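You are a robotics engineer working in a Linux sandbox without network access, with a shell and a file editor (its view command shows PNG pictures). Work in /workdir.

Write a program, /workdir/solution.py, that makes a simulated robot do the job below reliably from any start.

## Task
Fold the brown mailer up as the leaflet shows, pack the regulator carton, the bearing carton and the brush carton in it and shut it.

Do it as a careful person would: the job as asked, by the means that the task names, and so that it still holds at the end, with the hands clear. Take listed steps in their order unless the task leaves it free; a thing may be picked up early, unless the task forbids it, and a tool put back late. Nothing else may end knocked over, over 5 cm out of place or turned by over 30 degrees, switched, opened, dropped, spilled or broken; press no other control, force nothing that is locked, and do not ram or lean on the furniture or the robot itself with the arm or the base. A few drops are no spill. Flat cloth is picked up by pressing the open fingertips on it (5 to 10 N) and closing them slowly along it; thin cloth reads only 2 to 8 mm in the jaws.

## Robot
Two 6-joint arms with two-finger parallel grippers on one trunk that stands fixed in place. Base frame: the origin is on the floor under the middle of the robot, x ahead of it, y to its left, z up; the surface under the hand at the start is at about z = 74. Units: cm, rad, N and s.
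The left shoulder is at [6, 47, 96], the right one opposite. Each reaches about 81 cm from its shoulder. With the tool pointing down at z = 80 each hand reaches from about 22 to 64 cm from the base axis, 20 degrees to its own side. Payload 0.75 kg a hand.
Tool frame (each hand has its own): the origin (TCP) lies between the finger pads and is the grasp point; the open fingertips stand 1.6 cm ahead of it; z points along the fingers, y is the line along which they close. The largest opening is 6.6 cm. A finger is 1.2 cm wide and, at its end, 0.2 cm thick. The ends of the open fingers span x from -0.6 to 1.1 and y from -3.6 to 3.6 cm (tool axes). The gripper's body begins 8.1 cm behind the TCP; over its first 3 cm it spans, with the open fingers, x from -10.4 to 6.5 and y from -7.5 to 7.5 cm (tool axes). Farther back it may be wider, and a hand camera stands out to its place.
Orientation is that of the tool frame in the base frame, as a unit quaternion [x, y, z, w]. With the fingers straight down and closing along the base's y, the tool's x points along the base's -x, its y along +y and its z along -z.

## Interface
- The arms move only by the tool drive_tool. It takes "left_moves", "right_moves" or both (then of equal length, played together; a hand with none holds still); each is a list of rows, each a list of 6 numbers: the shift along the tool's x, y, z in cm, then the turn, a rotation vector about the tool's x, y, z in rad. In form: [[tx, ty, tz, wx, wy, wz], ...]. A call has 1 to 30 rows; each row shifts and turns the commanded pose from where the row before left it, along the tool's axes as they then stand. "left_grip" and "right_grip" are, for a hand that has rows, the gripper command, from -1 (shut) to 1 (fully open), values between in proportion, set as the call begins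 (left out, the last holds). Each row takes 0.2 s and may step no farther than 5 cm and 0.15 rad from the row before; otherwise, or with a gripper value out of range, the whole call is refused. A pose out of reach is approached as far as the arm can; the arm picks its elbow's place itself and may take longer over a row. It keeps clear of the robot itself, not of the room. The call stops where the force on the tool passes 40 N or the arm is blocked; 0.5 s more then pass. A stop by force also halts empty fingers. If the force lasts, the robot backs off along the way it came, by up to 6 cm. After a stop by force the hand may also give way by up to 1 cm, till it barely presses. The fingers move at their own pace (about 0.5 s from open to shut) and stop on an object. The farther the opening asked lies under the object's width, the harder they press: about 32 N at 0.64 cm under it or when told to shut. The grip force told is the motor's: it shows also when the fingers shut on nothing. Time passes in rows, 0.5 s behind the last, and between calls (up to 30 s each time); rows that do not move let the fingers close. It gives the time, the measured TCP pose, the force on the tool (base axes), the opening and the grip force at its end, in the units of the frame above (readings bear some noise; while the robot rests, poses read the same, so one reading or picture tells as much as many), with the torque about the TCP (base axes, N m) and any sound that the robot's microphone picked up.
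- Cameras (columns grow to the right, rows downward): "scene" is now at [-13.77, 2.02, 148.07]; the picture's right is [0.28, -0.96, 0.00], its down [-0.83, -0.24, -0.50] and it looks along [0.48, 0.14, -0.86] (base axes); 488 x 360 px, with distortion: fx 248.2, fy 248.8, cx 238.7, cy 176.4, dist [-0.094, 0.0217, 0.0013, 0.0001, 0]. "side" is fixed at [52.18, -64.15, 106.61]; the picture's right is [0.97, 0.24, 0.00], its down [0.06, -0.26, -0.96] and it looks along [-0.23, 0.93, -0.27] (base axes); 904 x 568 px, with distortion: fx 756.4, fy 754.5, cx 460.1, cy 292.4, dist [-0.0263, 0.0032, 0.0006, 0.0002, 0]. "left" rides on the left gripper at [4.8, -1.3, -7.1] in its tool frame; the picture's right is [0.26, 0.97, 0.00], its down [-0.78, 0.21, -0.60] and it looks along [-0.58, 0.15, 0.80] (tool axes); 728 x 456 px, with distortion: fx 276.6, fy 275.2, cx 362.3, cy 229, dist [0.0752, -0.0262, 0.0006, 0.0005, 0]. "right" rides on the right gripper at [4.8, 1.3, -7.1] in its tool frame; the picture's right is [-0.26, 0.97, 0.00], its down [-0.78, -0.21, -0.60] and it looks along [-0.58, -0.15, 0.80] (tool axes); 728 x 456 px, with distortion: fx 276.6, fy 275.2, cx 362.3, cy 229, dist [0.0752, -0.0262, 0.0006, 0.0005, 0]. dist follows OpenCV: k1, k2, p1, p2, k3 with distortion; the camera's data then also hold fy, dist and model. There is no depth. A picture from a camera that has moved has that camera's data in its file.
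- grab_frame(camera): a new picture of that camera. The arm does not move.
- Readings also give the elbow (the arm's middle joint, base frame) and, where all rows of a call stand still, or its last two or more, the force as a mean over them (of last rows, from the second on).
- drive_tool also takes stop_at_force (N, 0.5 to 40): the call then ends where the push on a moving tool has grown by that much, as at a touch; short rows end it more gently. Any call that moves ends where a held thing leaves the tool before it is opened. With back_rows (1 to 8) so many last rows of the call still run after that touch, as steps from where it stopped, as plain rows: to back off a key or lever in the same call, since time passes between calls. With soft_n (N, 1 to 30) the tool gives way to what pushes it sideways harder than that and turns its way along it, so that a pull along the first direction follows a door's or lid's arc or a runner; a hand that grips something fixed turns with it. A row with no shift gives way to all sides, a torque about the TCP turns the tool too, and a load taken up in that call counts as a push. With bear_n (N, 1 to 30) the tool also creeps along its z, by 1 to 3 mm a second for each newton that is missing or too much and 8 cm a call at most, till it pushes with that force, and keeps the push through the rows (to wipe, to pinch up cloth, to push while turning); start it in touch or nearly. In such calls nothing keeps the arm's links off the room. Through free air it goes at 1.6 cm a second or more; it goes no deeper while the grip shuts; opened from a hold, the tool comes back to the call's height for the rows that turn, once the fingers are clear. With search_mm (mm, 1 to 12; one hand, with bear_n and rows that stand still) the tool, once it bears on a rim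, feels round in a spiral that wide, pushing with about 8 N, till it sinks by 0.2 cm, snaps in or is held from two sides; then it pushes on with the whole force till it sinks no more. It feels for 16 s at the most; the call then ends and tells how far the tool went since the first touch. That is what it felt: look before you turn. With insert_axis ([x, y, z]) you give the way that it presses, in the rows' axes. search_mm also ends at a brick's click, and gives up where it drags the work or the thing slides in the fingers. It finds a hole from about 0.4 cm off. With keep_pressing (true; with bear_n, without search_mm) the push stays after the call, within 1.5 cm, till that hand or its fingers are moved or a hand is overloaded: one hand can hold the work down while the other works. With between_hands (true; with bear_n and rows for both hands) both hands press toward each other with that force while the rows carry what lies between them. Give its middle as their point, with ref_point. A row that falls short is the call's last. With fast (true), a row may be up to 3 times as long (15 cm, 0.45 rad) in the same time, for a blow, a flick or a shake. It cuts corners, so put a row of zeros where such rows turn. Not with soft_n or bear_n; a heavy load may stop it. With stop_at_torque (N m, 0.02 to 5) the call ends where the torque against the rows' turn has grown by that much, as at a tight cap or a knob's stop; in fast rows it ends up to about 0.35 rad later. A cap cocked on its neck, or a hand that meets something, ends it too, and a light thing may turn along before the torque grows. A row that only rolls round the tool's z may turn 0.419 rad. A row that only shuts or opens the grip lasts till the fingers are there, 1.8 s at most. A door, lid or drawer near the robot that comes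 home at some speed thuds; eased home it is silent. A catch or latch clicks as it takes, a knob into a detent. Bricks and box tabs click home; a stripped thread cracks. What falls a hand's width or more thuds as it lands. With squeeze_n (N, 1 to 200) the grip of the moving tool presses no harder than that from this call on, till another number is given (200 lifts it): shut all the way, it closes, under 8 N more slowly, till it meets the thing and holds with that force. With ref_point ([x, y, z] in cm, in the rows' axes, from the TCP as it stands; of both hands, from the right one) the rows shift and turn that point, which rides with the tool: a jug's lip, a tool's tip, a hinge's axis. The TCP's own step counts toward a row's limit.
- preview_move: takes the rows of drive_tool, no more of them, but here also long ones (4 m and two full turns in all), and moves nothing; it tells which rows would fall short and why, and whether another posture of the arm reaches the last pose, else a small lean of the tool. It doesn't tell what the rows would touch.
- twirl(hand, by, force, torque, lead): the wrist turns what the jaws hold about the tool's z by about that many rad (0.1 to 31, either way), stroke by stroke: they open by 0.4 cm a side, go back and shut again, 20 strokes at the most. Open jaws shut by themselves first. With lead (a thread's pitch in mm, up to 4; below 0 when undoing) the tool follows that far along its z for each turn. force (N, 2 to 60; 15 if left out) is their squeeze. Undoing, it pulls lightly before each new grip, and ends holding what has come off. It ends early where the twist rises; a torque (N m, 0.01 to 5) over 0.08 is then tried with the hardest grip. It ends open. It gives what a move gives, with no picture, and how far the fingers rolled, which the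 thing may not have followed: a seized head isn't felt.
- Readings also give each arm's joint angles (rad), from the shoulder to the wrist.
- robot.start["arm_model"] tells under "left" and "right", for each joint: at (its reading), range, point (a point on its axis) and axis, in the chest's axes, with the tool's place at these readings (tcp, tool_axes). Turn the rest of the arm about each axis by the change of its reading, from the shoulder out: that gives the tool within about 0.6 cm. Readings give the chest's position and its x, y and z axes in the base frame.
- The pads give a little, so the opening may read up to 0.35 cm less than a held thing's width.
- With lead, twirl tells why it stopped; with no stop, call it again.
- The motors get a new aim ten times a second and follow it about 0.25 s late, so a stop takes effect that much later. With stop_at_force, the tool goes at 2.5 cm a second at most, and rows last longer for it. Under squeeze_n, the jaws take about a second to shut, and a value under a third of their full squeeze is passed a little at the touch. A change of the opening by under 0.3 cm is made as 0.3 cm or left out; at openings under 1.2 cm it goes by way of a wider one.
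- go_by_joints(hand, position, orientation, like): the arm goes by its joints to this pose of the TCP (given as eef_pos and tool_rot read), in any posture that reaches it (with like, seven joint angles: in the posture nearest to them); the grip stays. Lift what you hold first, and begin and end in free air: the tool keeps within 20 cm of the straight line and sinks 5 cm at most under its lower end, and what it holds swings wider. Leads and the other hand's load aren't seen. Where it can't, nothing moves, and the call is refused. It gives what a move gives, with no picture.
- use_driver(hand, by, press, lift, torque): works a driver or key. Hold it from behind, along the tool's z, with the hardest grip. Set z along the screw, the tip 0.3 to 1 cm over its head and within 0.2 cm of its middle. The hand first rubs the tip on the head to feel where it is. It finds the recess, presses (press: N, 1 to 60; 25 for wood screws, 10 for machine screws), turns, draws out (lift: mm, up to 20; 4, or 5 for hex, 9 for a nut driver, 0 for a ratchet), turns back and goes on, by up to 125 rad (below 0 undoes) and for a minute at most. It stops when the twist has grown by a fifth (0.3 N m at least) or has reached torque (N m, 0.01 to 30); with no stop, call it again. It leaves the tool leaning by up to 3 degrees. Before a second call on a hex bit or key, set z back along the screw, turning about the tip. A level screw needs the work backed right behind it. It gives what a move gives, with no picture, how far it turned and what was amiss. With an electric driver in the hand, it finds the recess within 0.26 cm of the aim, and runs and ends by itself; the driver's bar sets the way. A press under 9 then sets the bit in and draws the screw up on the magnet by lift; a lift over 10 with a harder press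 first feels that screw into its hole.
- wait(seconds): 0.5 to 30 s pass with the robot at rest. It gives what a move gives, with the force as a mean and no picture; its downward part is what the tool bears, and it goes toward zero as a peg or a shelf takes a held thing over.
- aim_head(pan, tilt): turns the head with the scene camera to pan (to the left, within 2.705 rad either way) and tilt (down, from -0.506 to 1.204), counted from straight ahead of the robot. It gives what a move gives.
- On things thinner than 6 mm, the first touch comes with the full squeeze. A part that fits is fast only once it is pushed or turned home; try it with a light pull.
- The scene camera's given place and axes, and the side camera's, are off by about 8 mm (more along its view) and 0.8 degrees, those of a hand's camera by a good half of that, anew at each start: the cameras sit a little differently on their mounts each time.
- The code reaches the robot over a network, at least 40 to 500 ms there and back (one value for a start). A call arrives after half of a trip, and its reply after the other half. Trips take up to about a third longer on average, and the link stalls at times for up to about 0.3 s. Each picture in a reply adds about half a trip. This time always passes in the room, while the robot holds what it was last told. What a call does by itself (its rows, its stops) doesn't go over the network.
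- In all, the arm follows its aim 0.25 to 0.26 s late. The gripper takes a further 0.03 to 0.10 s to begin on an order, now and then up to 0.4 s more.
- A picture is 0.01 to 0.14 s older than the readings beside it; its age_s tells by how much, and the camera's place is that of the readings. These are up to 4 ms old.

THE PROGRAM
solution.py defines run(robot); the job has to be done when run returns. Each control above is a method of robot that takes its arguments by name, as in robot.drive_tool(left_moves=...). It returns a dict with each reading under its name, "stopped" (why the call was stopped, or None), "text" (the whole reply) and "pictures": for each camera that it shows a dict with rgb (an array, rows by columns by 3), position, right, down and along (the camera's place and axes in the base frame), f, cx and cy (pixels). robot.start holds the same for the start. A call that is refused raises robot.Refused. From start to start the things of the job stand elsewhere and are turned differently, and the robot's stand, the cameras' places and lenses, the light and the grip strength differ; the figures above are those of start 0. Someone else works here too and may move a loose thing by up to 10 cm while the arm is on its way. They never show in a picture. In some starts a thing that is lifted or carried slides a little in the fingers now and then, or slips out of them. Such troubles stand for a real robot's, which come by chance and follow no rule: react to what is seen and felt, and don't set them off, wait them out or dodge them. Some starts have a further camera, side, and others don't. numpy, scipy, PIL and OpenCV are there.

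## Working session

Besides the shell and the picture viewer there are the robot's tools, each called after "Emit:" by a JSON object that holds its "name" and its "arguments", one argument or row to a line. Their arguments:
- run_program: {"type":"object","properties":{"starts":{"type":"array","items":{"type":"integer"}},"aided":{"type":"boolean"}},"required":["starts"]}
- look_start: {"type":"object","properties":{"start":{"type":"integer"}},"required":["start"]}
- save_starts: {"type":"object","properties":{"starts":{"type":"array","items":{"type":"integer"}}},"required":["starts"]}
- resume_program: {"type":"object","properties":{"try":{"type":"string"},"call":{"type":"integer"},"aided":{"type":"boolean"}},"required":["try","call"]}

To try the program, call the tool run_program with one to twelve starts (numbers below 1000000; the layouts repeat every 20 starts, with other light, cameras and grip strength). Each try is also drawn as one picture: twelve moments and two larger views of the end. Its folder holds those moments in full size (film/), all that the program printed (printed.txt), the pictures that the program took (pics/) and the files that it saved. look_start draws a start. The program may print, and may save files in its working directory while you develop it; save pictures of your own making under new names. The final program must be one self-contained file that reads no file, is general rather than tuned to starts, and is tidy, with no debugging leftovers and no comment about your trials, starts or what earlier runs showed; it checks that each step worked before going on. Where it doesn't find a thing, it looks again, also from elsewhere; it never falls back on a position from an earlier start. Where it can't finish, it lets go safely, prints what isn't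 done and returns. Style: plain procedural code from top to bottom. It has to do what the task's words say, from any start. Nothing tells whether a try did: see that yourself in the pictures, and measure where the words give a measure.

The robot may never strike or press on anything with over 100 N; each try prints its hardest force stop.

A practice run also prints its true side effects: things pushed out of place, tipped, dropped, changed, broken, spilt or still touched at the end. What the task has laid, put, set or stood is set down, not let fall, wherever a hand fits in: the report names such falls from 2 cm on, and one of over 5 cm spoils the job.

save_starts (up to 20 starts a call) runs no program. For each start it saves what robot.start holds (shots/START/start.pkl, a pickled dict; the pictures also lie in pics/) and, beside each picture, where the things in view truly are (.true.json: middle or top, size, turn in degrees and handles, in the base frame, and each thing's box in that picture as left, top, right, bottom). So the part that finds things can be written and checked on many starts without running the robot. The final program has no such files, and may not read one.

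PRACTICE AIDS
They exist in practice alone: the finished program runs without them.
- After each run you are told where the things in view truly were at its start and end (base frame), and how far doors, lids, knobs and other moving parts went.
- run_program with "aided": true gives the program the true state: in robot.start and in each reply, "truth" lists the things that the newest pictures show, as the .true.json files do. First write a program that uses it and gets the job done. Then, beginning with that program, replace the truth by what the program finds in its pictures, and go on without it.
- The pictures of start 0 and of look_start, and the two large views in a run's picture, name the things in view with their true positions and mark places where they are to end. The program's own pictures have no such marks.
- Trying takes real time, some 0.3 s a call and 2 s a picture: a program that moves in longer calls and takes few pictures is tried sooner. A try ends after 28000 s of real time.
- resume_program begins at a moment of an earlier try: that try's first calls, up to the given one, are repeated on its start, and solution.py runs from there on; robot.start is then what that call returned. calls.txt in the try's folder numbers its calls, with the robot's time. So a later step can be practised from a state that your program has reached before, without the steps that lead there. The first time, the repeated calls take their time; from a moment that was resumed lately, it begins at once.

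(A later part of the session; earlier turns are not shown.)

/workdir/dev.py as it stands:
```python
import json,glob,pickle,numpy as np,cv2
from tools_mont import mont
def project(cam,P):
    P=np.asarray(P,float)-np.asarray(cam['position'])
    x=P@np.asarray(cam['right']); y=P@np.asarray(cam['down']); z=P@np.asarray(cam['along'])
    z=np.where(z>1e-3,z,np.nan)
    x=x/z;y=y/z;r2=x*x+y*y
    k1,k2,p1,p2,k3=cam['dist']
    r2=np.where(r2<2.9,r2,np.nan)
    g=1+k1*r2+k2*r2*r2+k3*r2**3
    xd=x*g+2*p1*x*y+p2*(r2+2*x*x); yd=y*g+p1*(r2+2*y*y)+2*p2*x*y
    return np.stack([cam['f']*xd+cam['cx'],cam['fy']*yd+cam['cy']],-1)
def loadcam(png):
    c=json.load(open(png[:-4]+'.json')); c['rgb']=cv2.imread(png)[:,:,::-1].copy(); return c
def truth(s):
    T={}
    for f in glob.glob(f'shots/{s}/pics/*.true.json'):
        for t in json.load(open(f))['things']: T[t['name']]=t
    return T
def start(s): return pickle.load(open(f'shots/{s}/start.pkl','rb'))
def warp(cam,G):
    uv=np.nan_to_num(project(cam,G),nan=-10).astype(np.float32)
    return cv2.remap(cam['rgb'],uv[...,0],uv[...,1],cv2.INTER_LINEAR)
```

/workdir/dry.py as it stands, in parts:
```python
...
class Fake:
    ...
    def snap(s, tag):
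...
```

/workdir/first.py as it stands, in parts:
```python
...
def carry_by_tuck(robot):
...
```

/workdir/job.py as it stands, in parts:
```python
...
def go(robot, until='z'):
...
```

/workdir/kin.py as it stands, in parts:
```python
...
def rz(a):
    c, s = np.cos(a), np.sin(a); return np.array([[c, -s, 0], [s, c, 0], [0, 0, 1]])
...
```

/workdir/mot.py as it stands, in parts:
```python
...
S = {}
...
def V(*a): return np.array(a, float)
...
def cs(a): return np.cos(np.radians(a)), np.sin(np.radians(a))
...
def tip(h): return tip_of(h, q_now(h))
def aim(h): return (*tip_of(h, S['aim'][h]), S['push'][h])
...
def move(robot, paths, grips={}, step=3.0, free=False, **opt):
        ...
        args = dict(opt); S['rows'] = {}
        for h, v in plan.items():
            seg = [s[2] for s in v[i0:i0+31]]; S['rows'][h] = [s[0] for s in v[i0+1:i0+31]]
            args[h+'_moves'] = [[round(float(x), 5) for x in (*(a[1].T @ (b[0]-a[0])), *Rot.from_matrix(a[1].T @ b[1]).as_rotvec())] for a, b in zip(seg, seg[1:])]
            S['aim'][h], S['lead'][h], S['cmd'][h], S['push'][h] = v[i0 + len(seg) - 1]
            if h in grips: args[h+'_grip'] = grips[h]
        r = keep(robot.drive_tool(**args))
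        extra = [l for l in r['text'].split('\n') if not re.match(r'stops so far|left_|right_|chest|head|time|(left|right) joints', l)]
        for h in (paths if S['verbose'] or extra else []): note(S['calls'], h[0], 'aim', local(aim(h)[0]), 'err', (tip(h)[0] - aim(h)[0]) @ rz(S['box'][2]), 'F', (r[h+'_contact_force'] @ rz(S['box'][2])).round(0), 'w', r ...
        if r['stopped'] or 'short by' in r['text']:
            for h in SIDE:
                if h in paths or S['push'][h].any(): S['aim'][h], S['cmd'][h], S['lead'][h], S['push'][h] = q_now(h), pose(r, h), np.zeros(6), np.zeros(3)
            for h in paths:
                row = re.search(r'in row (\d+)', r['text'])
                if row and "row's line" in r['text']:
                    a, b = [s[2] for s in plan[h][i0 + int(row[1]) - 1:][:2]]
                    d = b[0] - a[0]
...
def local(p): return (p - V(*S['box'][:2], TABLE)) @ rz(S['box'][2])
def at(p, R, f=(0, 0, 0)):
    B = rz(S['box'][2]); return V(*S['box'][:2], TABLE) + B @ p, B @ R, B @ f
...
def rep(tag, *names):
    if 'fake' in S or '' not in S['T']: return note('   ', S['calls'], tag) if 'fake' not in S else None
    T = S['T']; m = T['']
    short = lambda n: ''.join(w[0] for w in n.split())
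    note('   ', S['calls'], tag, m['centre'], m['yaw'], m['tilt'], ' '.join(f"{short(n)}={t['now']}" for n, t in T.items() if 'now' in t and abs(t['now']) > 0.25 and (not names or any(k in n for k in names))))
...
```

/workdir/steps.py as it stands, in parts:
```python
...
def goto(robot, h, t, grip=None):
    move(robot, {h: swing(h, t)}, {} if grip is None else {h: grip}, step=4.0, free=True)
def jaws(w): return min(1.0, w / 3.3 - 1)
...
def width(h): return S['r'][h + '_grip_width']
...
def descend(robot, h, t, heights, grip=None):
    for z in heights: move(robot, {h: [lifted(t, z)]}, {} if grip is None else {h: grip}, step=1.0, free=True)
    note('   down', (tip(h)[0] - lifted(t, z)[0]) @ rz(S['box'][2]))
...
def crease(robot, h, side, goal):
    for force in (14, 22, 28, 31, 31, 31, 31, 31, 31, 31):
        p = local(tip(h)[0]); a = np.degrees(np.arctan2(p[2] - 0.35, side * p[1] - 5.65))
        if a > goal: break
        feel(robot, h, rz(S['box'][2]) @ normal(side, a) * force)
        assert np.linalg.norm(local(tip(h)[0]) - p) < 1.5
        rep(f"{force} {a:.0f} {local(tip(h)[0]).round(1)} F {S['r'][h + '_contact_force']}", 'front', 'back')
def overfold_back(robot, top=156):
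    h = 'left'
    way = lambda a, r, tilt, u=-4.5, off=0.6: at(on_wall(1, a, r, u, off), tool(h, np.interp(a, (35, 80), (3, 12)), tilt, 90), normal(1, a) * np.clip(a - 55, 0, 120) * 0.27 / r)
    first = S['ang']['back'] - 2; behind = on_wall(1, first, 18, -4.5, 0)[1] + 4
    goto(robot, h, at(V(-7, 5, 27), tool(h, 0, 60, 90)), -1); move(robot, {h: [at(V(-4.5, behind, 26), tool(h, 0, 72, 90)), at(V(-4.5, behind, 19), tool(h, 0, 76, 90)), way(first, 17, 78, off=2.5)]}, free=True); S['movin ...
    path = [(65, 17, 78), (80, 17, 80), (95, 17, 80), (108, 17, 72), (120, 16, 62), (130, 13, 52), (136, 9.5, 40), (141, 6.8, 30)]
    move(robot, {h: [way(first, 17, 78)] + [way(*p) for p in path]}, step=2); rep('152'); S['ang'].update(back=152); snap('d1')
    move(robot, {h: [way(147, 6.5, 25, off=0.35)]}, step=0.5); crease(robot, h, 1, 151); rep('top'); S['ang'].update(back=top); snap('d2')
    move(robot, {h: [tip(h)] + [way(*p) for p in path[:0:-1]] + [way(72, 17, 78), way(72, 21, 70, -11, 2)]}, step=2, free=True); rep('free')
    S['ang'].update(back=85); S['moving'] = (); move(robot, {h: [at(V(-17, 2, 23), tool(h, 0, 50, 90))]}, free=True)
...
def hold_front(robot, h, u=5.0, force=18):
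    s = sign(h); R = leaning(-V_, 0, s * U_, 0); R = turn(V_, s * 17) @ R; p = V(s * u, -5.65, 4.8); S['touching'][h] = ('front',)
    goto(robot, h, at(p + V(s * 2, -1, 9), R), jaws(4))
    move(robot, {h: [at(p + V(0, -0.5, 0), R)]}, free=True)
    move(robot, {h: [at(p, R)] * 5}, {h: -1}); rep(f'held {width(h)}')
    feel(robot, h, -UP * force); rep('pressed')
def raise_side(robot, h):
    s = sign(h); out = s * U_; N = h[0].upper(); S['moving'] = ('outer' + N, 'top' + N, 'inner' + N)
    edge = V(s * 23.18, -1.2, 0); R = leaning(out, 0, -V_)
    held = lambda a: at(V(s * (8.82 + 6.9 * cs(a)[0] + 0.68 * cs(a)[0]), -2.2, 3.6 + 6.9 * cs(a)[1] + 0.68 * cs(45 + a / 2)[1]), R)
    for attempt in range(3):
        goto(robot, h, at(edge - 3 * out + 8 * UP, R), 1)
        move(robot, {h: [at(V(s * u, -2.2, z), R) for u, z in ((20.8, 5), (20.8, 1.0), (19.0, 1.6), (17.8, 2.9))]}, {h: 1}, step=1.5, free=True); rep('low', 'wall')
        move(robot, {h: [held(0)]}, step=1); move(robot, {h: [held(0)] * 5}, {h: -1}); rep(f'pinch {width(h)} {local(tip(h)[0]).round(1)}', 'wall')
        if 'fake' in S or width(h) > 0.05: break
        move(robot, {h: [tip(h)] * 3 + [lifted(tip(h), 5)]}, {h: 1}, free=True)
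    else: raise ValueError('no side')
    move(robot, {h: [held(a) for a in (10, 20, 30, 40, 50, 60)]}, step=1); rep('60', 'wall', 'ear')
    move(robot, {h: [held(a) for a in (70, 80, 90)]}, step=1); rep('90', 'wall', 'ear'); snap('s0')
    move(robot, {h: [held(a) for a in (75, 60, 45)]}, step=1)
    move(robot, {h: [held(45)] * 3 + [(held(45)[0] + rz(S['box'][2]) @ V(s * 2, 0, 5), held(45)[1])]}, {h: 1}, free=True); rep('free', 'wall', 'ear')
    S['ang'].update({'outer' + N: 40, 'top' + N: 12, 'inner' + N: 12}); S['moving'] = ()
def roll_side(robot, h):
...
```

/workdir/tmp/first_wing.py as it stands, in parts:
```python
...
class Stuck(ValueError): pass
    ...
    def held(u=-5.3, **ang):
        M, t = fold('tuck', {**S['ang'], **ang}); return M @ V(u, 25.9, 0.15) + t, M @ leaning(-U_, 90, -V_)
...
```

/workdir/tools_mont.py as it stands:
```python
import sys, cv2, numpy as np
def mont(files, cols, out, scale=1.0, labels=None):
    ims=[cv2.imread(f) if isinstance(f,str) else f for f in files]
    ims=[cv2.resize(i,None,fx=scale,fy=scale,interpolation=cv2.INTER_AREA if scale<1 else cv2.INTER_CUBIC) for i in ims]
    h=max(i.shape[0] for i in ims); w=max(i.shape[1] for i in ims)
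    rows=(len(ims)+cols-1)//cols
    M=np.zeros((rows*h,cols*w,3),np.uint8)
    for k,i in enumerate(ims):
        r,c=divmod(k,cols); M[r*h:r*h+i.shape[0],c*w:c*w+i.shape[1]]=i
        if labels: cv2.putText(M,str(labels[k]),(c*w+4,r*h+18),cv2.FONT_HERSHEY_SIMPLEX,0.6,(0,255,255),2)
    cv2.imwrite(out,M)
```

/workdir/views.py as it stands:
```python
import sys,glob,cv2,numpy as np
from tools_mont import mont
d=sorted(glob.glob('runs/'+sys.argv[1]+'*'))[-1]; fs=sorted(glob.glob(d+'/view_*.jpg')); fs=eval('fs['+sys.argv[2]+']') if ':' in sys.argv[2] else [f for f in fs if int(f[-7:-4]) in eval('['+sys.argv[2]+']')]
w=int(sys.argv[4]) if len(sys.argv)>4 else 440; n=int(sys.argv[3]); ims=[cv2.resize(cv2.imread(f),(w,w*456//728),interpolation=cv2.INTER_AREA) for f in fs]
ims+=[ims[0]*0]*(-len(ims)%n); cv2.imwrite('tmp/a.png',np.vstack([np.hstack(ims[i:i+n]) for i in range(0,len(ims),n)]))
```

```bash
cd /workdir && for r in 034 036 037 038; do f=$(ls runs/${r}_*/log.txt | head -1); echo $f; grep -E " w [0-9.]+ [0-9.]+ \[|pinch|  (60|90|free) \[" $f | sed "s/'//g;s/  */ /g" | sed -E 's/ (rfe|lfe|lbe|llw|rlw|l|tf|low)=[-0-9.]+//g' | cut -c1-150 | grep -E "riw|liw" | tail -17; done 2>&1
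```

```text
runs/034_start10/log.txt
 173 first w 6.58 0.1 [10.1 -2.1 9. ] [38.3, 6.6, 74.2] -89.0 0 fw=89.1 bw=84.7 row=82.9 rbe=87.6 rwt=26.2 lwt=1.1 riw=26.9
 174 flat w 6.57 0.0 [ 7.2 -2. 6.7] [38.3, 6.6, 74.2] -89.0 0 fw=89.0 bw=78.5 row=90.4 rbe=91.8 rwt=44.9 lwt=1.1 riw=40.7
 175 5.7 w 5.67 0.2 [ 6.6 -2. 5.4] [38.3, 6.6, 74.2] -89.0 0 fw=89.0 bw=78.7 row=90.3 rbe=94.0 rwt=62.1 lwt=1.1 riw=43.7
 176 4.7 w 4.68 0.3 [ 6.8 -2. 4. ] [38.3, 6.6, 74.2] -89.0 0 fw=89.0 bw=78.9 row=88.0 rbe=89.4 rwt=69.6 lwt=1.1 riw=60.0
 177 3.7 w 3.7 0.6 [ 7.1 -2.1 3.2] [38.3, 6.6, 74.2] -89.0 0 fw=89.1 bw=79.1 row=89.2 rbe=91.2 rwt=65.8 lwt=1.1 riw=78.7
 178 2.6 w 2.5 2.0 [ 7.6 -2. 2.7] [38.3, 6.6, 74.1] -89.0 0 fw=89.2 bw=79.4 row=89.4 rbe=90.1 rwt=61.8 lwt=1.1 riw=97.9
 179 1.0 w 0.82 26.0 [ 8.2 -1.9 2.5] [38.4, 6.7, 74.2] -89.0 0 fw=89.4 bw=79.8 row=90.2 rbe=90.0 rwt=62.1 lwt=1.1 riw=117.7
 180 down w 0.82 26.0 [ 8.2 -1.9 2.5] [38.4, 6.7, 74.2] -89.0 0 fw=89.4 bw=80.5 row=90.3 rbe=90.0 rwt=60.0 lwt=1.1 riw=119.6
 182 opened w 3.54 0.2 [ 8.9 -2.9 1.3] [38.2, 6.5, 74.2] -89.0 0 fw=89.3 bw=80.7 row=90.0 rbe=89.5 rwt=54.5 lwt=1.1 riw=116.6
runs/036_start10/log.txt
 140 pinch 0.2 [38.6, 7.1, 74.2] -90.0 0 fw=89.2 bw=65.5 row=5.0 rwt=59.7 riw=23.3
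 153 first w 6.58 0.1 [ 9.9 -2.1 9. ] [38.5, 7.1, 74.2] -91.0 0 fw=88.7 bw=86.4 row=84.0 rbe=88.7 rwt=42.8 riw=7.9
 154 flat w 6.57 0.0 [ 6.9 -1.9 6.9] [38.5, 7.1, 74.2] -91.0 0 fw=88.7 bw=86.4 row=90.4 rbe=90.0 rwt=66.7 riw=14.1
 155 5.7 w 5.67 0.1 [ 6.5 -1.9 5.4] [38.5, 7.1, 74.2] -91.0 0 fw=88.7 bw=86.4 row=90.3 rbe=89.9 rwt=87.0 riw=15.4
 156 4.7 w 4.68 0.4 [ 6.6 -2. 4. ] [38.5, 7.1, 74.2] -91.0 0 fw=88.7 bw=86.3 row=90.3 rbe=89.9 rwt=99.4 riw=23.5
 157 3.7 w 3.7 1.5 [ 7. -1.9 3.3] [38.5, 7.1, 74.1] -91.0 0 fw=88.7 bw=86.4 row=90.3 rbe=90.0 rwt=99.4 riw=40.4
 158 2.6 w 2.44 2.0 [ 7.6 -1.8 2.7] [38.6, 7.2, 74.1] -90.0 0 fw=88.7 bw=86.4 row=90.3 rbe=89.9 rwt=99.1 riw=60.0
 159 1.0 w 1.81 18.9 [ 8. -1.9 2.8] [38.5, 7.1, 74.1] -91.0 0 fw=88.9 bw=86.3 row=89.1 rbe=89.4 rwt=85.0 riw=81.7
 160 down w 1.8 18.5 [ 8. -2. 2.7] [38.5, 7.1, 74.2] -91.0 0 fw=88.9 bw=86.3 row=89.1 rbe=89.4 rwt=84.8 riw=82.1
 162 opened w 3.54 0.6 [ 8.6 -2.9 1.2] [38.2, 6.8, 74.2] -92.0 0 fw=88.9 bw=86.3 row=89.1 rbe=89.4 rwt=85.4 riw=81.2
runs/037_start10/log.txt
 153 first w 6.58 0.1 [ 9.9 -2. 9. ] [38.5, 7.1, 74.2] -91.0 0 fw=88.7 bw=86.4 row=84.1 rbe=88.7 rwt=42.5 riw=7.8
 154 flat w 6.57 0.0 [ 7. -1.8 6.8] [38.5, 7.1, 74.2] -91.0 0 fw=88.7 bw=86.4 row=90.4 rbe=90.0 rwt=66.6 riw=14.1
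 155 5.7 w 5.67 0.2 [ 6.6 -1.8 5.4] [38.5, 7.1, 74.2] -91.0 0 fw=88.7 bw=86.4 row=90.3 rbe=89.9 rwt=87.7 riw=14.6
 156 4.8 w 4.79 0.3 [ 6.5 -1.9 3.7] [38.5, 7.1, 74.2] -91.0 0 fw=88.7 bw=86.4 row=90.3 rbe=89.9 rwt=99.4 riw=25.7
 157 4.0 w 4.08 0.6 [ 6.9 -1.8 2.6] [38.5, 7.1, 74.2] -91.0 0 fw=88.7 bw=86.4 row=90.3 rbe=89.9 rwt=99.2 riw=43.2
 158 3.2 w 3.21 1.0 [ 7.3 -1.7 1.9] [38.5, 7.1, 74.1] -91.0 0 fw=88.7 bw=86.4 row=90.3 rbe=89.9 rwt=99.2 riw=55.1
 159 shut w 0.82 25.7 [ 8.5 -2.1 2.3] [38.4, 7.0, 74.2] -92.0 0 fw=89.0 bw=86.3 row=90.0 rbe=89.6 rwt=70.0 riw=110.1
 160 wait w 0.82 26.5 [ 8.5 -2.1 2.3] [38.4, 7.0, 74.2] -92.0 0 fw=89.0 bw=86.3 row=90.0 rbe=89.6 rwt=70.0 riw=110.1
 161 down w 0.84 25.7 [ 8.5 -2. 2.2] [38.4, 7.0, 74.1] -92.0 0 fw=88.9 bw=86.3 row=90.3 rbe=89.9 rwt=75.9 riw=104.3
 163 opened w 3.54 0.0 [ 9.1 -2.3 1.2] [38.4, 7.0, 74.2] -92.0 0 fw=89.0 bw=86.3 row=89.7 rbe=89.5 rwt=78.2 riw=101.1
runs/038_start10/log.txt
 193 pinch 0.2 [38.3, 6.9, 74.2] -92.0 0 fw=89.5 bw=88.3 row=89.6 rwt=81.3 lwt=25.0 liw=56.7 riw=98.0
 201 first w 6.57 0.0 [-9.9 -2.2 9.2] [38.2, 7.0, 74.2] -91.0 0 fw=89.8 bw=88.1 row=89.6 rbe=89.5 rwt=81.3 lwt=14.9 liw=28.9 riw=98.0
 202 flat w 6.57 0.0 [-7. -1.8 6.9] [38.2, 7.0, 74.1] -91.0 0 fw=89.8 bw=88.1 row=89.6 rbe=89.5 rwt=81.3 lwt=37.8 liw=52.3 riw=98.0
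 203 5.7 w 5.67 0.0 [-6.5 -2. 5.5] [38.2, 7.0, 74.2] -91.0 0 fw=89.8 bw=88.1 row=89.6 rbe=89.5 rwt=81.3 lwt=46.8 liw=63.2 riw=98.0
 204 4.8 w 4.79 0.5 [-6.6 -2. 3.7] [38.2, 7.0, 74.1] -91.0 0 fw=89.7 bw=88.1 row=89.6 rbe=89.5 rwt=81.3 lwt=62.9 liw=70.6 riw=98.0
 205 4.0 w 4.04 0.7 [-7. -1.9 2.5] [38.2, 7.0, 74.1] -91.0 0 fw=89.7 bw=88.1 row=89.6 rbe=89.5 rwt=81.3 lwt=71.1 liw=77.3 riw=98.0
 206 3.2 w 3.08 1.1 [-7.5 -1.9 1.9] [38.2, 7.0, 74.1] -91.0 0 fw=89.7 bw=88.2 row=89.6 rbe=89.5 rwt=81.3 lwt=75.6 liw=84.1 riw=98.0
 207 shut w 0.82 24.5 [-8.6 -2.6 1.9] [37.9, 7.2, 74.2] -89.0 0 fw=89.8 bw=88.2 row=89.6 rbe=89.5 rwt=81.3 lwt=69.3 liw=110.7 riw=98.0
 208 wait w 0.82 23.9 [-8.6 -2.6 1.9] [37.9, 7.2, 74.2] -89.0 0 fw=89.8 bw=88.2 row=89.6 rbe=89.5 rwt=81.3 lwt=69.3 liw=110.8 riw=98.0
 209 down w 0.82 23.8 [-8.6 -2.5 1.8] [37.9, 7.2, 74.1] -89.0 0 fw=89.7 bw=88.2 row=89.6 rbe=89.5 rwt=81.3 lwt=69.5 liw=110.6 riw=98.0
 211 opened w 3.55 0.3 [-8.9 -2.6 1.5] [37.9, 7.2, 74.1] -89.0 0 fw=89.8 bw=88.2 row=89.6 rbe=89.5 rwt=81.3 lwt=66.2 liw=104.3 riw=98.0
```

```bash
cd /workdir && ls runs/051_start10 | head -20; grep -n -E "^ *(25[6-9]|26[0-5])\b" runs/051_start10/calls.txt | cut -c1-260; head -c 600 runs/051_start10/printed.txt; sed -n '/MARK s2/,/MARK s3/p' runs/051_start10/log.txt | cut -c1-100
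```

```text
calls.txt
film
film.png
log.txt
mark_box.pkl
mark_bs.pkl
mark_c.pkl
mark_d.pkl
mark_e2.pkl
mark_e4.pkl
mark_f.pkl
mark_g.pkl
mark_g0.pkl
mark_k0.pkl
mark_m.pkl
mark_n.pkl
mark_rb.pkl
mark_s2.pkl
mark_s3.pkl
mark_sh.pkl
256:256 521.0 s drive_tool
257:257 527.8 s drive_tool
258:258 529.5 s drive_tool
259:259 529.6 s grab_frame
260:260 534.4 s drive_tool
261:261 536.9 s drive_tool
262:262 537.9 s drive_tool
263:263 539.8 s drive_tool
264:264 542.8 s drive_tool
265:265 544.6 s drive_tool
MARK s2 248 t 502.7
  view 34 right points=35.0 share=0.1 [ 38.97   6.84 -92.07] err [-0.43 -0.96 -0.07]
    254 held 0.26 [39.3, 7.7, 74.2] -92.0 0 fw=90.0 bw=85.3 row=44.4 low=0.6 rfe=87.1 rbe=81.3 lfe=8
    255 pressed [39.3, 7.7, 74.2] -92.0 0 fw=90.0 bw=85.3 row=44.4 low=0.6 rfe=87.1 rbe=81.3 lfe=83.
    256 left alone [39.3, 7.7, 74.1] -92.0 0 fw=90.1 bw=85.3 row=44.3 low=0.6 rfe=87.1 rbe=81.3 lfe=
  view 35 left points=128.0 share=0.4 [ 38.9    8.06 -94.11] err [-0.4   0.36 -2.11]
    261 low [39.3, 7.7, 74.1] -92.0 0 fw=90.1 bw=85.3 row=44.3 rwt=34.0 riw=82.1 liw=22.1 lwt=0.6
    263 pinch 0.2 [-15.6  -1.5   6. ] [39.3, 7.6, 74.1] -93.0 0 fw=89.9 bw=85.3 row=44.2 rwt=33.9 ri
    264 60 [39.2, 7.7, 74.1] -92.0 0 fw=89.9 bw=85.3 row=43.9 low=33.9 rfe=87.1 rbe=81.1 lfe=84.5 lb
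    265 90 [39.2, 7.7, 74.1] -92.0 0 fw=90.0 bw=85.3 row=43.9 low=55.2 rfe=87.1 rbe=81.1 lfe=87.0 lb
    267 free [39.2, 7.7, 74.1] -92.0 0 fw=90.1 bw=85.2 row=43.9 low=23.5 rfe=87.1 rbe=81.0 lfe=83.5 
MARK s3 267 t 548.7
```

```bash
cd /workdir && python views.py 051_start10 "27,28,29,30,31,32,33,34,35" 3 480
```

```text
(no output)
```

View /workdir/tmp/a.png

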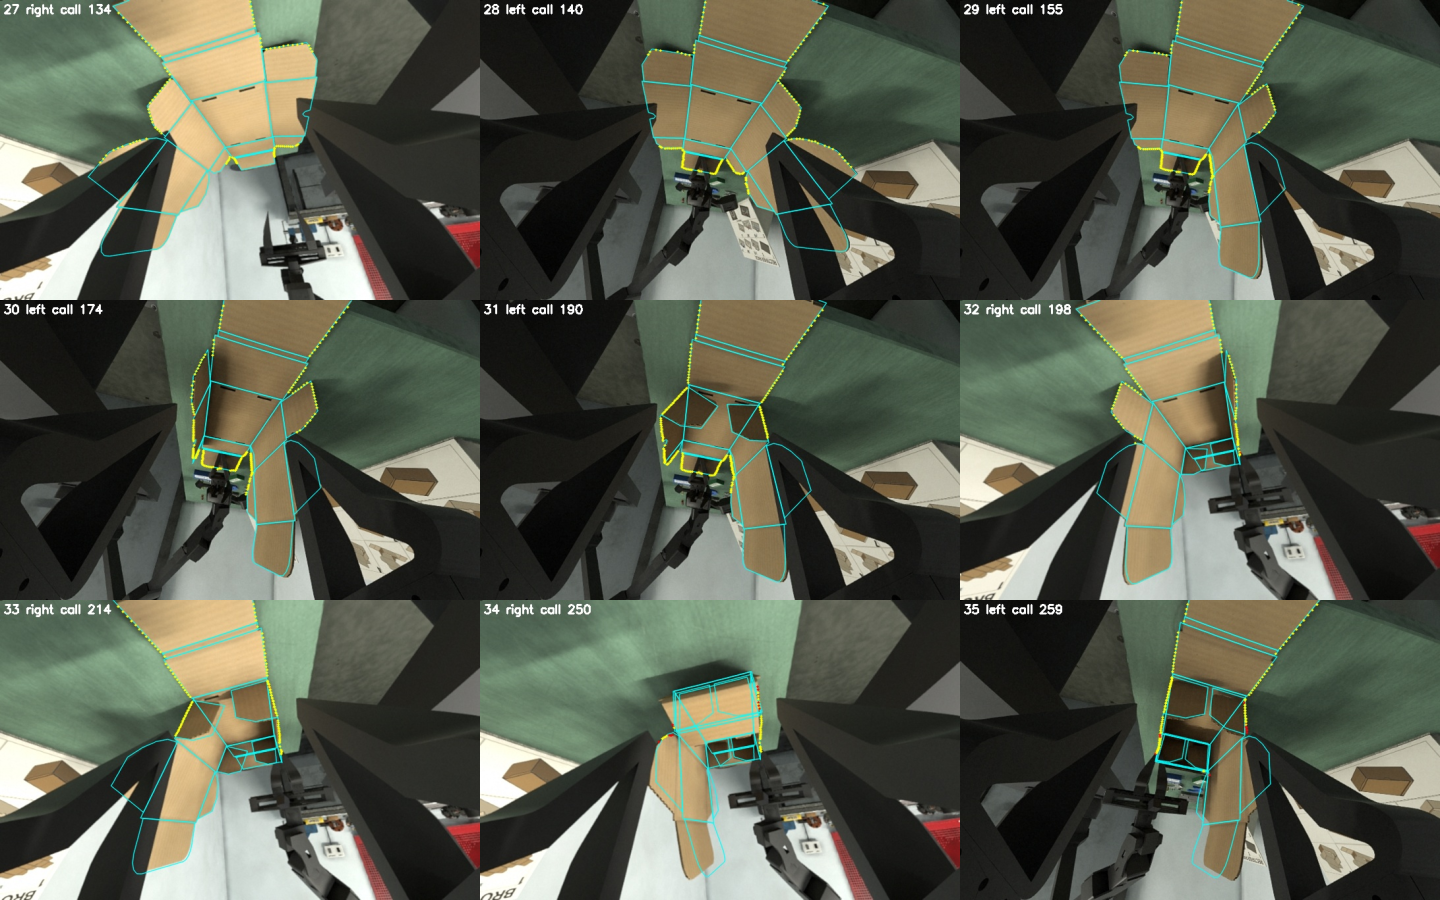

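```bash
cd /workdir
cat > solution.py <<'E'
import sys; sys.path.insert(0, '/workdir')
from job import *
def run(robot): go(robot, open('/workdir/tmp/until').read().strip())
E
echo box > tmp/until
python - <<'E'
s=open('steps.py').read()
s=s.replace("""    goto(robot, h, at(p + V(s * 2, -1, 9), R), jaws(4))
    move(robot, {h: [at(p + V(0, -0.5, 0), R)]}, free=True)
    move(robot, {h: [at(p, R)] * 5}, {h: -1})""","""    lean = -3.4 * cs(S['ang']['front'])[0]
    goto(robot, h, at(p + V(s * 2, lean, 9), R), jaws(6))
    move(robot, {h: [at(p + V(0, lean, 0), R)]}, free=True)
    move(robot, {h: [at(p, R)] * 6}, {h: -1})""")
s=s.replace("crease(robot, h, 1, 151)","crease(robot, h, 1, 153)")
s=s.replace("for force in (14, 22, 28, 31, 31, 31, 31, 31, 31, 31):","for force in (14, 22, 28) + (31,) * 10:")
s=s.replace("""    move(robot, {h: [held(a) for a in (10, 20, 30, 40, 50, 60)]}, step=1)""","""    for f in (4, 7, 10):
        move(robot, {h: [(*held(5)[:2], rz(S['box'][2]) @ out * -f)]}, step=0.5); rep(f'buckle {f} {local(tip(h)[0]).round(1)}', 'wall')
    move(robot, {h: [held(a) for a in (10, 20, 30, 40, 50, 60)]}, step=1)""")
open('steps.py','w').write(s)
s=open('mot.py').read()
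s=s.replace("""        for h in (paths if S['verbose'] or extra else []):""","""        for h in [h for h in paths if S['verbose'] or extra or np.linalg.norm(tip(h)[0] - aim(h)[0]) > 1.2]:""")
open('mot.py','w').write(s)
E
python dry.py 10 | tail -3
```

```text
   s3 let_go<seat lb:tuck=-0.1
   s3 visit<glance lb:tuck=-0.1
time 597 calls 298
```

Emit:
{"name": "resume_program", "arguments": {
  "try": "051_start10",
  "call": 212,
  "aided": true
}}

```text
start 10: the program ran to its end; ended at 596 s after 84 calls; force stops 0; side effects: mailer front is still touched; mailer right inner is still touched; picture: runs/052_start10/film.png
truly, at the start (base frame, cm): brown mailer middle [35.5, 1.3, 74.1], turned -93.0 degrees; regulator carton middle [36.8, -30.8, 75.0], turned 1.0 degrees; brown mailer inside top [35.9, 1.3, 74.3], turned -93.0 degrees; bearing carton middle [62.8, -21.8, 74.8], turned 87.0 degrees; brush carton middle [48.1, -28.0, 74.8], turned 67.0 degrees; brown mailer front wall middle [26.4, 1.7, 74.1], turned to -0.0 degrees (shut 90.0, open 0.0); brown mailer back wall middle [44.6, 0.9, 74.1], turned to -0.0 degrees (shut 90.0, open 0.0); brown mailer right outer wall middle [34.9, -10.9, 74.1], turned to -0.0 degrees (shut 90.0, open 0.0); brown mailer left outer wall middle [36.0, 13.6, 74.1], turned to -0.0 degrees (shut 90.0, open 0.0); large heat sink middle [39.2, -43.3, 75.4], turned -84.0 degrees; brown mailer right front ear middle [26.0, -9.3, 74.1], turned to -0.0 degrees (shut 90.0, open 0.0); brown mailer right back ear middle [43.9, -10.1, 74.1], turned to 0.0 degrees (shut 90.0, open 0.0); brown mailer left front ear middle [27.0, 12.7, 74.1], turned to -0.0 degrees (shut 90.0, open 0.0); lead frame middle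 [49.9, -44.6, 74.4], turned -98.0 degrees; brown mailer left back ear middle [44.9, 11.9, 74.1], turned to 0.0 degrees (shut 90.0, open 0.0); brown mailer right wall top middle [34.8, -14.7, 74.1], turned to 0.0 degrees (shut 90.0, open 0.0)
truly, at the end (base frame, cm): brown mailer middle [39.2, 8.1, 74.2], turned -90.0 degrees; regulator carton middle [36.8, -30.8, 75.0], turned 1.0 degrees; brown mailer inside top [39.6, 8.1, 74.3], turned -90.0 degrees; bearing carton middle [62.8, -21.8, 74.8], turned 87.0 degrees; brush carton middle [48.1, -28.0, 74.8], turned 67.0 degrees; brown mailer right front ear middle [36.1, -0.5, 77.5], turned to 87.1 degrees (shut 90.0, open 0.0); brown mailer front wall middle [33.5, 8.1, 77.6], turned to 89.5 degrees (shut 90.0, open 0.0); brown mailer right inner wall middle [39.2, -3.5, 80.9], turned to 76.7 degrees (shut 90.0, open 0.0); brown mailer right outer wall middle [39.2, -3.4, 76.3], turned to 38.5 degrees (shut 90.0, open 0.0); brown mailer right back ear middle [42.6, -0.8, 77.6], turned to 80.6 degrees (shut 90.0, open 0.0); brown mailer right wall top middle [39.2, -6.2, 78.8], turned to 32.9 degrees (shut 90.0, open 0.0); brown mailer back wall middle [45.1, 8.1, 77.6], turned to 85.8 degrees (shut 90.0, open 0.0); brown mailer left wall top middle [39.2, 21.5, 79.7], turned to 33.1 degrees (shut 90.0, open 0.0); brown mailer right lid wing middle [45.7, -2.1, 86.5], turned to -0.1 degrees (shut 90.0, open 0.0); brown mailer lid middle [45.7, 8.1, 86.5], turned to 1.0 degrees (shut 90.0, open 0.0); brown mailer left lid wing middle [45.7, 18.4, 86.5], turned to -0.8 degrees (shut 90.0, open 0.0)
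truly, parts that move: brown mailer front wall turns from 90 (shut) to 0 (open) degrees: -0 at the start, -0 to 146.7 on the way, 89.5 at the end; brown mailer back wall turns from 90 (shut) to 0 (open) degrees: -0 at the start, -0.2 to 153 on the way, 85.8 at the end; brown mailer right outer wall turns from 90 (shut) to 0 (open) degrees: -0 at the start, -0.3 to 90.5 on the way, 38.5 at the end; brown mailer left outer wall turns from 90 (shut) to 0 (open) degrees: -0 at the start, -0.1 to 90.4 on the way, 49 at the end; brown mailer right front ear turns from 90 (shut) to 0 (open) degrees: -0 at the start, -20.3 to 167.7 on the way, 87.1 at the end; brown mailer right back ear turns from 90 (shut) to 0 (open) degrees: 0 at the start, -41.9 to 158 on the way, 80.6 at the end; brown mailer left front ear turns from 90 (shut) to 0 (open) degrees: -0 at the start, -20.3 to 163.4 on the way, 86 at the end; brown mailer left back ear turns from 90 (shut) to 0 (open) degrees: 0 at the start, -41.9 to 170.8 on the way, 87.5 at the end
```

```bash
cd /workdir && cat > lg.py <<'E'
import sys,re,glob
d=sorted(glob.glob('runs/'+sys.argv[1]+'*'))[-1]; L=open(d+'/log.txt').read().split('\n')
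a,b=(sys.argv[2].split(':')+[''])[:2] if len(sys.argv)>2 else ('','')
keys=sys.argv[3].split(',') if len(sys.argv)>3 else None
on=not a or not any(l.startswith(f'MARK {a} ') for l in L); last=None; prev={}
for l in L:
    if l.startswith(f'MARK {a} '): on=True
    if not on: continue
    l=re.sub(r' +',' ',l.replace("'",'')).replace('[ ','[').replace(' ]',']')
    m=re.search(r'\[(-?[\d.]+), (-?[\d.]+), (7[\d.]+|8[\d.]+)\] (-?[\d.]+) (\d+)(.*)',l)
    if m:
        pose=[float(x) for x in m.groups()[:5]]; now=dict((k,float(v)) for k,v in re.findall(r'(\w+)=(-?[\d.]+)',m[6]))
        moved=last is None or max(abs(pose[0]-last[0]),abs(pose[1]-last[1]),abs(pose[2]-last[2]))>0.25 or abs(pose[3]-last[3])>0.9 or abs(pose[4]-last[4])>1.5
        ch={k:v for k,v in now.items() if (abs(v-prev.get(k,0))>2.5 if keys is None else k in keys)}; prev.update(ch)
        l=l[:m.start()]+(f"@{pose[0]},{pose[1]},{pose[2]} {pose[3]:.0f}/{pose[4]:.0f} " if moved else '')+' '.join(f'{k}={v:.0f}' for k,v in ch.items())
        if moved: last=pose
    if not l.startswith(' down [') and not l.startswith(' route'): print(l[:190].replace('points=','n').replace(' share=','/').replace('.0/','/'))
    if b and l.startswith(f'MARK {b} '): break
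E
python lg.py 052 "" 
```

```text
resumed /workdir/runs/051_start10/mark_e4.pkl
 view 33 right n118/0.4 back=64.1 [39.47 7.33 -90.22] err [-0.33 -0.67 -0.22]
 216 low @39.8,8.0,74.1 -89/0 fw=89 bw=64 rwt=4 riw=29 liw=14
 218 pinch 0.2 [16. -2.1 4.3] row=7 rwt=14 riw=68
 219 buckle 4 [15.9 -2.2 4.6] 
 220 buckle 7 [15.8 -2.1 4.7] row=10
 221 buckle 10 [15.7 -2.1 4.8] 
 222 60 @39.6,8.0,74.2 -90/0 row=60 rfe=88 rbe=80 lfe=83 lbe=87 rwt=1 riw=28
 223 90 row=86 rbe=88 rwt=-3 riw=8
 225 free row=40 rbe=81 rwt=1 riw=30
 228 pushed bw=90 l=3 tf=12
 229 free 
MARK rb 230 t 470.3
 233 first w 6.57 0.0 [9.7 -2.3 9.] bw=85 row=87 rbe=89 rwt=6 riw=45
 234 flat w 6.57 0.1 [6.9 -2.1 6.7] row=90 rwt=14 riw=77
 235 5.7 w 5.67 0.1 [6.4 -2.1 5.3] riw=100
 236 4.8 w 4.79 0.6 [6.5 -2.2 3.5] row=87 rwt=10 riw=125
 237 4.0 w 4.0 0.1 [6.9 -2.3 2.3] row=90 riw=139
 238 3.2 w 3.1 2.0 [7. -2.3 2.1] rwt=17
 239 shut w 0.85 21.8 [8.3 -2.7 1.8] @39.5,7.9,74.2 -91/0 rwt=54 riw=125
 240 wait w 0.82 25.0 [8.3 -2.8 1.8] rwt=58 riw=122
 241 eased w 0.87 9.0 [8.3 -3. 1.8] @39.4,7.8,74.2 -92/0 
 242 down w 0.87 8.6 [8.3 -2.9 1.8] 
 243 down w 0.9 7.0 [8.3 -2.9 1.4] rwt=60 riw=119
 244 down w 0.92 7.5 [8.3 -2.8 1.] 
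 245 opened w 3.52 0.6 [8.7 -2.7 1.3] rwt=50
 246 free row=51 rbe=83 rwt=33 riw=75
 248 on [8.69 -2.46 7.39] riw=82
 249 10 [8.85 -2.55 7.08] row=48 riw=84
 250 20 [8.88 -2.54 7.01] 
 251 seated riw=75
MARK s2 251 t 504.6
 view 34 right n36/0.1 [39.01 6.91 -91.85] err [-0.39 -0.89 0.15]
 257 held 0.24 row=40 riw=83
 258 pressed 
 259 left alone 
 view 35 left n123/0.4 [39.03 8.1 -93.19] err [-0.37 0.3 -1.19]
 264 low liw=23
265 l aim [-16.4 -2.2 4.08] err [-1.69 0.41 -0.05] F [-12. -4. 5.] w 6.6
 266 pinch 0.2 [-15.7 -2. 4.5] liw=73 lwt=13
 267 buckle 4 [-15.6 -2. 5.] low=6
 268 buckle 7 [-15.5 -2.1 5.1] 
 269 buckle 10 [-15.5 -2.1 5.2] 
 270 60 low=52 lfe=87 riw=80 liw=36 lwt=2
 271 90 low=84 liw=11 lwt=-4
 273 free low=44 liw=35 lwt=1
MARK s3 273 t 553.8
 276 first w 6.6 0.0 [-9.8 -2.1 9.2] @39.4,7.8,74.2 -91/0 low=80 liw=55 lwt=6
 277 flat w 6.58 0.1 [-7. -2. 6.8] low=90 lfe=90 lbe=90 liw=78 lwt=13
 278 5.7 w 5.7 0.1 [-6.5 -2.2 5.3] liw=104
 279 4.8 w 4.81 0.1 [-6.4 -2.2 3.5] low=88 liw=127 lwt=10
 280 4.0 w 4.04 0.9 [-6.8 -2.2 2.4] low=90 liw=140
 281 3.2 w 3.27 0.8 [-6.9 -2.2 2.] liw=136 lwt=21
 282 shut w 0.82 25.3 [-8. -2.8 1.8] @39.1,8.1,74.2 -89/0 liw=122 lwt=57
 283 wait w 0.82 25.6 [-8. -2.9 1.9] 
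 284 eased w 0.89 9.1 [-8. -2.9 2.] 
 285 down w 0.87 9.3 [-8. -2.8 1.8] @39.2,8.1,74.3 -90/1 lwt=60
 286 down w 0.89 9.3 [-8. -2.7 1.7] riw=77 liw=119
 287 down w 0.89 7.3 [-8. -2.7 1.] 
 288 opened w 3.51 0.0 [-8.6 -2.6 1.7] lwt=51
 289 free low=51 lfe=87 liw=75 lwt=32
 291 on [-8.56 -2.25 7.16] liw=84
 292 10 [-8.55 -2.24 7.15] 
 293 20 [-8.61 -2.24 7.13] low=48 lwt=35
 294 seated liw=75
 view 36 left n46/0.1 [39.06 7.96 -88.31] err [-0.14 -0.14 1.69]
MARK box 296 t 595.7
```

```bash
cd /workdir && python - <<'E'
s=open('steps.py').read()
a=s.index("    for f in (4, 7, 10):\n        move(robot, {h: [(*held(5)"); b=s.index("    S['ang'].update({'outer' + N: 40")
s=s[:a]+"""    move(robot, {h: [held(a) for a in range(10, 91, 10)]}, step=1); rep('90', 'wall', 'ear'); snap('s0')
    deep = lambda a: at(V(s * (8.82 + 6.9 * cs(a)[0]), -1.6, 0.15 + 6.9 * cs(a)[1] + np.interp(a, (15, 88), (0.1, -0.3))), R)
    descend(robot, h, deep(86), (2, 0.8, 0), jaws(1.5)); move(robot, {h: [deep(86)] * 5}, {h: -1}, squeeze_n=16); rep(f'deep {width(h)} {local(tip(h)[0]).round(2)}', 'wall')
    for part in ((75, 60, 45), (30, 15), (30, 45, 60, 75, 88), (75, 60, 45)):
        move(robot, {h: [deep(a) for a in part]}, step=1); rep(f'{part[-1]} {width(h)} {local(tip(h)[0]).round(2)}', 'wall')
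    move(robot, {h: [deep(45)] * 3 + [(deep(45)[0] + rz(S['box'][2]) @ V(s * 3, 0, 8), R @ np.eye(3) if False else deep(45)[1])]}, {h: 1}, squeeze_n=200, free=True); rep('free', 'wall', 'ear')
"""+s[b:]
s=s.replace("R @ np.eye(3) if False else deep(45)[1]","deep(45)[1]")
open('steps.py','w').write(s)
E
python dry.py 10 | tail -8
```

```text
   s2 raise_side<stage_k lb:tuck=-0.1 lb:lid=0.2 lb:wingL=0.3
   s2 descend<raise_side lb:lid=0.2 lb:tuck=-0.1 lb:wingL=0.2
   s3 roll_side<stage_l lb:tuck=-0.1
   s3 seat<stage_l lb:tuck=-0.1
   s3 feel<seat lb:tuck=0.4
   s3 let_go<seat lb:tuck=-0.1
   s3 visit<glance lb:tuck=-0.1
time 612 calls 304
```

Emit:
{"name": "resume_program", "arguments": {
  "try": "051_start10",
  "call": 212,
  "aided": true
}}

```text
start 10: the program ran to its end; ended at 610 s after 90 calls; force stops 1, the hardest at 46 N; side effects: mailer front is still touched; picture: runs/053_start10/film.png
truly, at the start (base frame, cm): brown mailer middle [35.5, 1.3, 74.1], turned -93.0 degrees; regulator carton middle [36.8, -30.8, 75.0], turned 1.0 degrees; brown mailer inside top [35.9, 1.3, 74.3], turned -93.0 degrees; bearing carton middle [62.8, -21.8, 74.8], turned 87.0 degrees; brush carton middle [48.1, -28.0, 74.8], turned 67.0 degrees; brown mailer front wall middle [26.4, 1.7, 74.1], turned to -0.0 degrees (shut 90.0, open 0.0); brown mailer back wall middle [44.6, 0.9, 74.1], turned to -0.0 degrees (shut 90.0, open 0.0); brown mailer right outer wall middle [34.9, -10.9, 74.1], turned to -0.0 degrees (shut 90.0, open 0.0); brown mailer left outer wall middle [36.0, 13.6, 74.1], turned to -0.0 degrees (shut 90.0, open 0.0); large heat sink middle [39.2, -43.3, 75.4], turned -84.0 degrees; brown mailer right front ear middle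 [26.0, -9.3, 74.1], turned to -0.0 degrees (shut 90.0, open 0.0); brown mailer right back ear middle [43.9, -10.1, 74.1], turned to 0.0 degrees (shut 90.0, open 0.0); brown mailer left front ear middle [27.0, 12.7, 74.1], turned to -0.0 degrees (shut 90.0, open 0.0); lead frame middle [49.9, -44.6, 74.4], turned -98.0 degrees; brown mailer left back ear middle [44.9, 11.9, 74.1], turned to 0.0 degrees (shut 90.0, open 0.0); brown mailer right wall top middle [34.8, -14.7, 74.1], turned to 0.0 degrees (shut 90.0, open 0.0)
truly, at the end (base frame, cm): brown mailer middle [39.7, 8.3, 74.2], turned -87.0 degrees; regulator carton middle [36.8, -30.8, 75.0], turned 1.0 degrees; brown mailer inside top [40.1, 8.4, 74.3], turned -87.0 degrees; bearing carton middle [62.8, -21.8, 74.8], turned 87.0 degrees; brush carton middle [48.1, -28.0, 74.8], turned 67.0 degrees; brown mailer right front ear middle [37.1, -0.4, 77.5], turned to 87.1 degrees (shut 90.0, open 0.0); brown mailer front wall middle [34.1, 8.1, 77.6], turned to 90.6 degrees (shut 90.0, open 0.0); brown mailer right outer wall middle [40.3, -3.8, 75.1], turned to 16.1 degrees (shut 90.0, open 0.0); brown mailer right back ear middle [44.4, -0.3, 78.1], turned to 80.5 degrees (shut 90.0, open 0.0); brown mailer right inner wall middle [40.5, -7.3, 79.9], turned to 58.2 degrees (shut 90.0, open 0.0); brown mailer right wall top middle [40.5, -7.4, 76.3], turned to 20.8 degrees (shut 90.0, open 0.0); brown mailer back wall middle [46.4, 8.7, 77.5], turned to 72.7 degrees (shut 90.0, open 0.0); brown mailer left inner wall middle [38.8, 27.3, 76.4], turned to 40.1 degrees (shut 90.0, open 0.0); brown mailer right lid wing middle [49.6, -1.4, 86.0], turned to -0.1 degrees (shut 90.0, open 0.0); brown mailer left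 lid wing middle [48.6, 19.1, 86.0], turned to -0.8 degrees (shut 90.0, open 0.0); brown mailer left front ear middle [35.9, 17.7, 77.4], turned to 64.8 degrees (shut 90.0, open 0.0)
truly, parts that move: brown mailer front wall turns from 90 (shut) to 0 (open) degrees: -0 at the start, -0 to 92.4 on the way, 90.6 at the end; brown mailer back wall turns from 90 (shut) to 0 (open) degrees: -0 at the start, -0 to 89.7 on the way, 72.7 at the end; brown mailer right outer wall turns from 90 (shut) to 0 (open) degrees: -0 at the start, -0.1 to 88.4 on the way, 16.1 at the end; brown mailer left outer wall turns from 90 (shut) to 0 (open) degrees: -0 at the start, -0.1 to 3.3 on the way, 0.3 at the end; brown mailer right front ear turns from 90 (shut) to 0 (open) degrees: -0 at the start, -0 to 93 on the way, 87.1 at the end; brown mailer right back ear turns from 90 (shut) to 0 (open) degrees: 0 at the start, 0 to 88.7 on the way, 80.5 at the end; brown mailer left front ear turns from 90 (shut) to 0 (open) degrees: -0 at the start, -0 to 90.9 on the way, 64.8 at the end; brown mailer left back ear turns from 90 (shut) to 0 (open) degrees: 0 at the start, 0 to 87.4 on the way, 87.1 at the end
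```

```bash
cd /workdir && python lg.py 053 ""
```

```text
resumed /workdir/runs/051_start10/mark_e4.pkl
 view 33 right n118/0.4 back=64.3 [39.48 7.33 -90.23] err [-0.32 -0.67 -0.23]
 216 low @39.8,8.1,74.1 -89/0 fw=89 bw=64 rwt=3 riw=29 liw=14
 218 pinch 0.2 [16.1 -2.1 4.4] row=3 rwt=13 riw=74
 219 90 row=88 rfe=89 rbe=89 lfe=83 lbe=87 rwt=-4 riw=6
220 r aim [9.3 -1.6 8.74] err [-0.92 -0.75 1.23] F [3. -5. 15.] w 1.93
 223 deep 2.11 [9.97 -0.99 6.19] @40.3,8.6,74.1 -85/0 row=23 rwt=88 riw=28
 224 45 0.7 [13.43 -0.8 5.41] rwt=66 riw=43
225 r aim [15.48 -1.6 2.04] err [-2.09 0.86 2.42] F [-1. -0. 25.] w 1.0
 225 15 1.0 [13.39 -0.74 4.46] riw=113
 226 88 1.81 [9.67 -0.86 6.44] rwt=62 riw=57
 227 45 0.66 [13.46 -0.6 5.54] rwt=23 riw=87
 228 free row=12 rbe=80 riw=57
231 r aim [5. 4.82 20.64] err [0.89 1. -1.] F [-0. 6. -3.] w 0.0
 231 pushed @40.3,8.7,74.3 -85/2 bw=90 tf=12
 232 free @40.4,8.7,74.2 -85/0 bw=70
MARK rb 233 t 479.1
 236 first w 6.6 0.2 [9.7 -2.4 8.9] row=17 rwt=33 riw=65
 237 flat w 6.6 0.4 [6.9 -2.2 6.7] rwt=48 riw=85
 238 5.7 w 5.7 0.0 [6.6 -2.1 5.4] rbe=88 rwt=52 riw=92
 239 4.8 w 4.81 0.2 [6.7 -2.1 3.5] row=13 rwt=58 riw=101
 240 4.0 w 4.0 0.1 [7.1 -2.1 2.4] row=8 riw=107
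 241 3.2 w 3.19 0.1 [7.4 -2.2 1.8] rbe=85 rwt=61 riw=111
 242 shut w 0.2 26.5 [8.2 -3.1 1.5] @40.0,8.3,74.2 -88/0 rfe=86
243 r aim [8.4 -2.42 2.47] err [-0.22 -0.71 -0.97] F [-7. 2. -8.] w 0.2
 243 wait w 0.2 26.1 [8.2 -3.1 1.5] 
244 r aim [8.4 -2.42 2.47] err [-0.14 -0.87 -0.92] F [-4. -2. -7.] w 0.26
 244 eased w 0.26 9.7 [8.3 -3.3 1.6] @39.9,8.2,74.2 -89/0 
 245 down w 0.26 8.1 [8.2 -3.2 1.5] row=11
 246 down w 0.27 9.9 [8.1 -3.2 1.4] rfe=89
 247 down w 0.29 7.4 [8.2 -2.9 0.8] rbe=81 riw=117
 248 opened w 3.46 0.1 [8.6 -2.7 1.5] row=3 rwt=58
 249 free row=23 rwt=28 riw=68
 251 on [8.72 -2.33 6.62] 
 252 10 [8.89 -2.48 5.88] 
253 r aim [8.89 -2.48 5.88] err [0.59 -0.45 -1.8] F [1. -1. 2.] w 0.0
 253 20 [9.48 -2.93 4.08] 
 254 seated 
MARK s2 254 t 513.6
 view 34 right n77/0.2 [39.31 6.66 -87.93] err [-0.59 -1.54 1.07]
 260 held 0.24 row=16 rwt=21 riw=58
 261 pressed 
 262 left alone 
 view 35 left n126/0.4 [39.38 7.56 -90.3] err [-0.52 -0.74 -1.3]
267 l aim [-17.8 -2.2 2.9] err [-1.74 0.22 -0.15] F [-11. -3. 1.] w 6.6
 267 low liw=28
268 l aim [-16.4 -2.2 4.08] err [-1.11 0.99 0.54] F [-13. -3. 10.] w 6.6
269 l aim [-16.4 -2.2 4.08] err [-1.11 1.16 1.23] F [1. 2. -2.] w 2.79 stopped in row 1 (left hand): the force on the tool passed its limit at 46 N (the readings are from after the 
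 269 pinch 2.79 [-17.5 -1. 5.3] low=3 liw=61 lwt=5
 270 90 @39.9,8.3,74.2 -88/0 
 274 deep 0.0 [-9.36 -1.57 6.65] liw=40
 275 45 0.0 [-13.73 -1.73 4.8] 
 276 15 0.0 [-15.4 -1.56 2.17] 
 277 88 0.0 [-9.04 -1.64 6.8] 
 278 45 0.0 [-13.63 -1.65 4.78] 
 279 free 
MARK s3 279 t 567.7
 282 first w 6.58 0.0 [-9.6 -2.5 9.] 
 283 flat w 6.58 0.0 [-6.9 -2.2 6.8] 
 284 5.7 w 5.69 0.1 [-6.6 -2.2 5.2] 
 285 4.8 w 4.79 0.1 [-6.7 -2.2 3.3] lfe=87
 286 4.0 w 4.0 0.1 [-7.1 -2.2 2.2] 
 287 3.2 w 3.19 0.0 [-7.5 -2.1 1.6] 
 288 shut w 0.2 25.7 [-8.7 -2.3 1.7] @39.7,8.4,74.3 -86/1 lfe=91
 289 wait w 0.2 26.1 [-8.8 -2.3 1.8] 
 290 eased w 0.24 9.5 [-8.8 -2.3 1.8] 
 291 down w 0.24 8.5 [-8.8 -2.3 1.5] @39.6,8.4,74.2 -87/0 
 292 down w 0.27 7.2 [-8.8 -2.3 1.1] fw=92
 293 down w 0.29 7.8 [-8.7 -2.3 0.6] 
 294 opened w 3.46 0.1 [-9. -2.4 1.6] low=0 lfe=84
 295 free 
 297 on [-8.78 -2.44 6.81] 
 298 10 [-8.84 -2.66 6.54] 
 299 20 [-9.35 -2.98 5.7] 
 300 seated 
 view 36 left n61/0.2 [39.33 8.06 -88.76] err [-0.37 -0.24 -1.76]
MARK box 302 t 609.7
```

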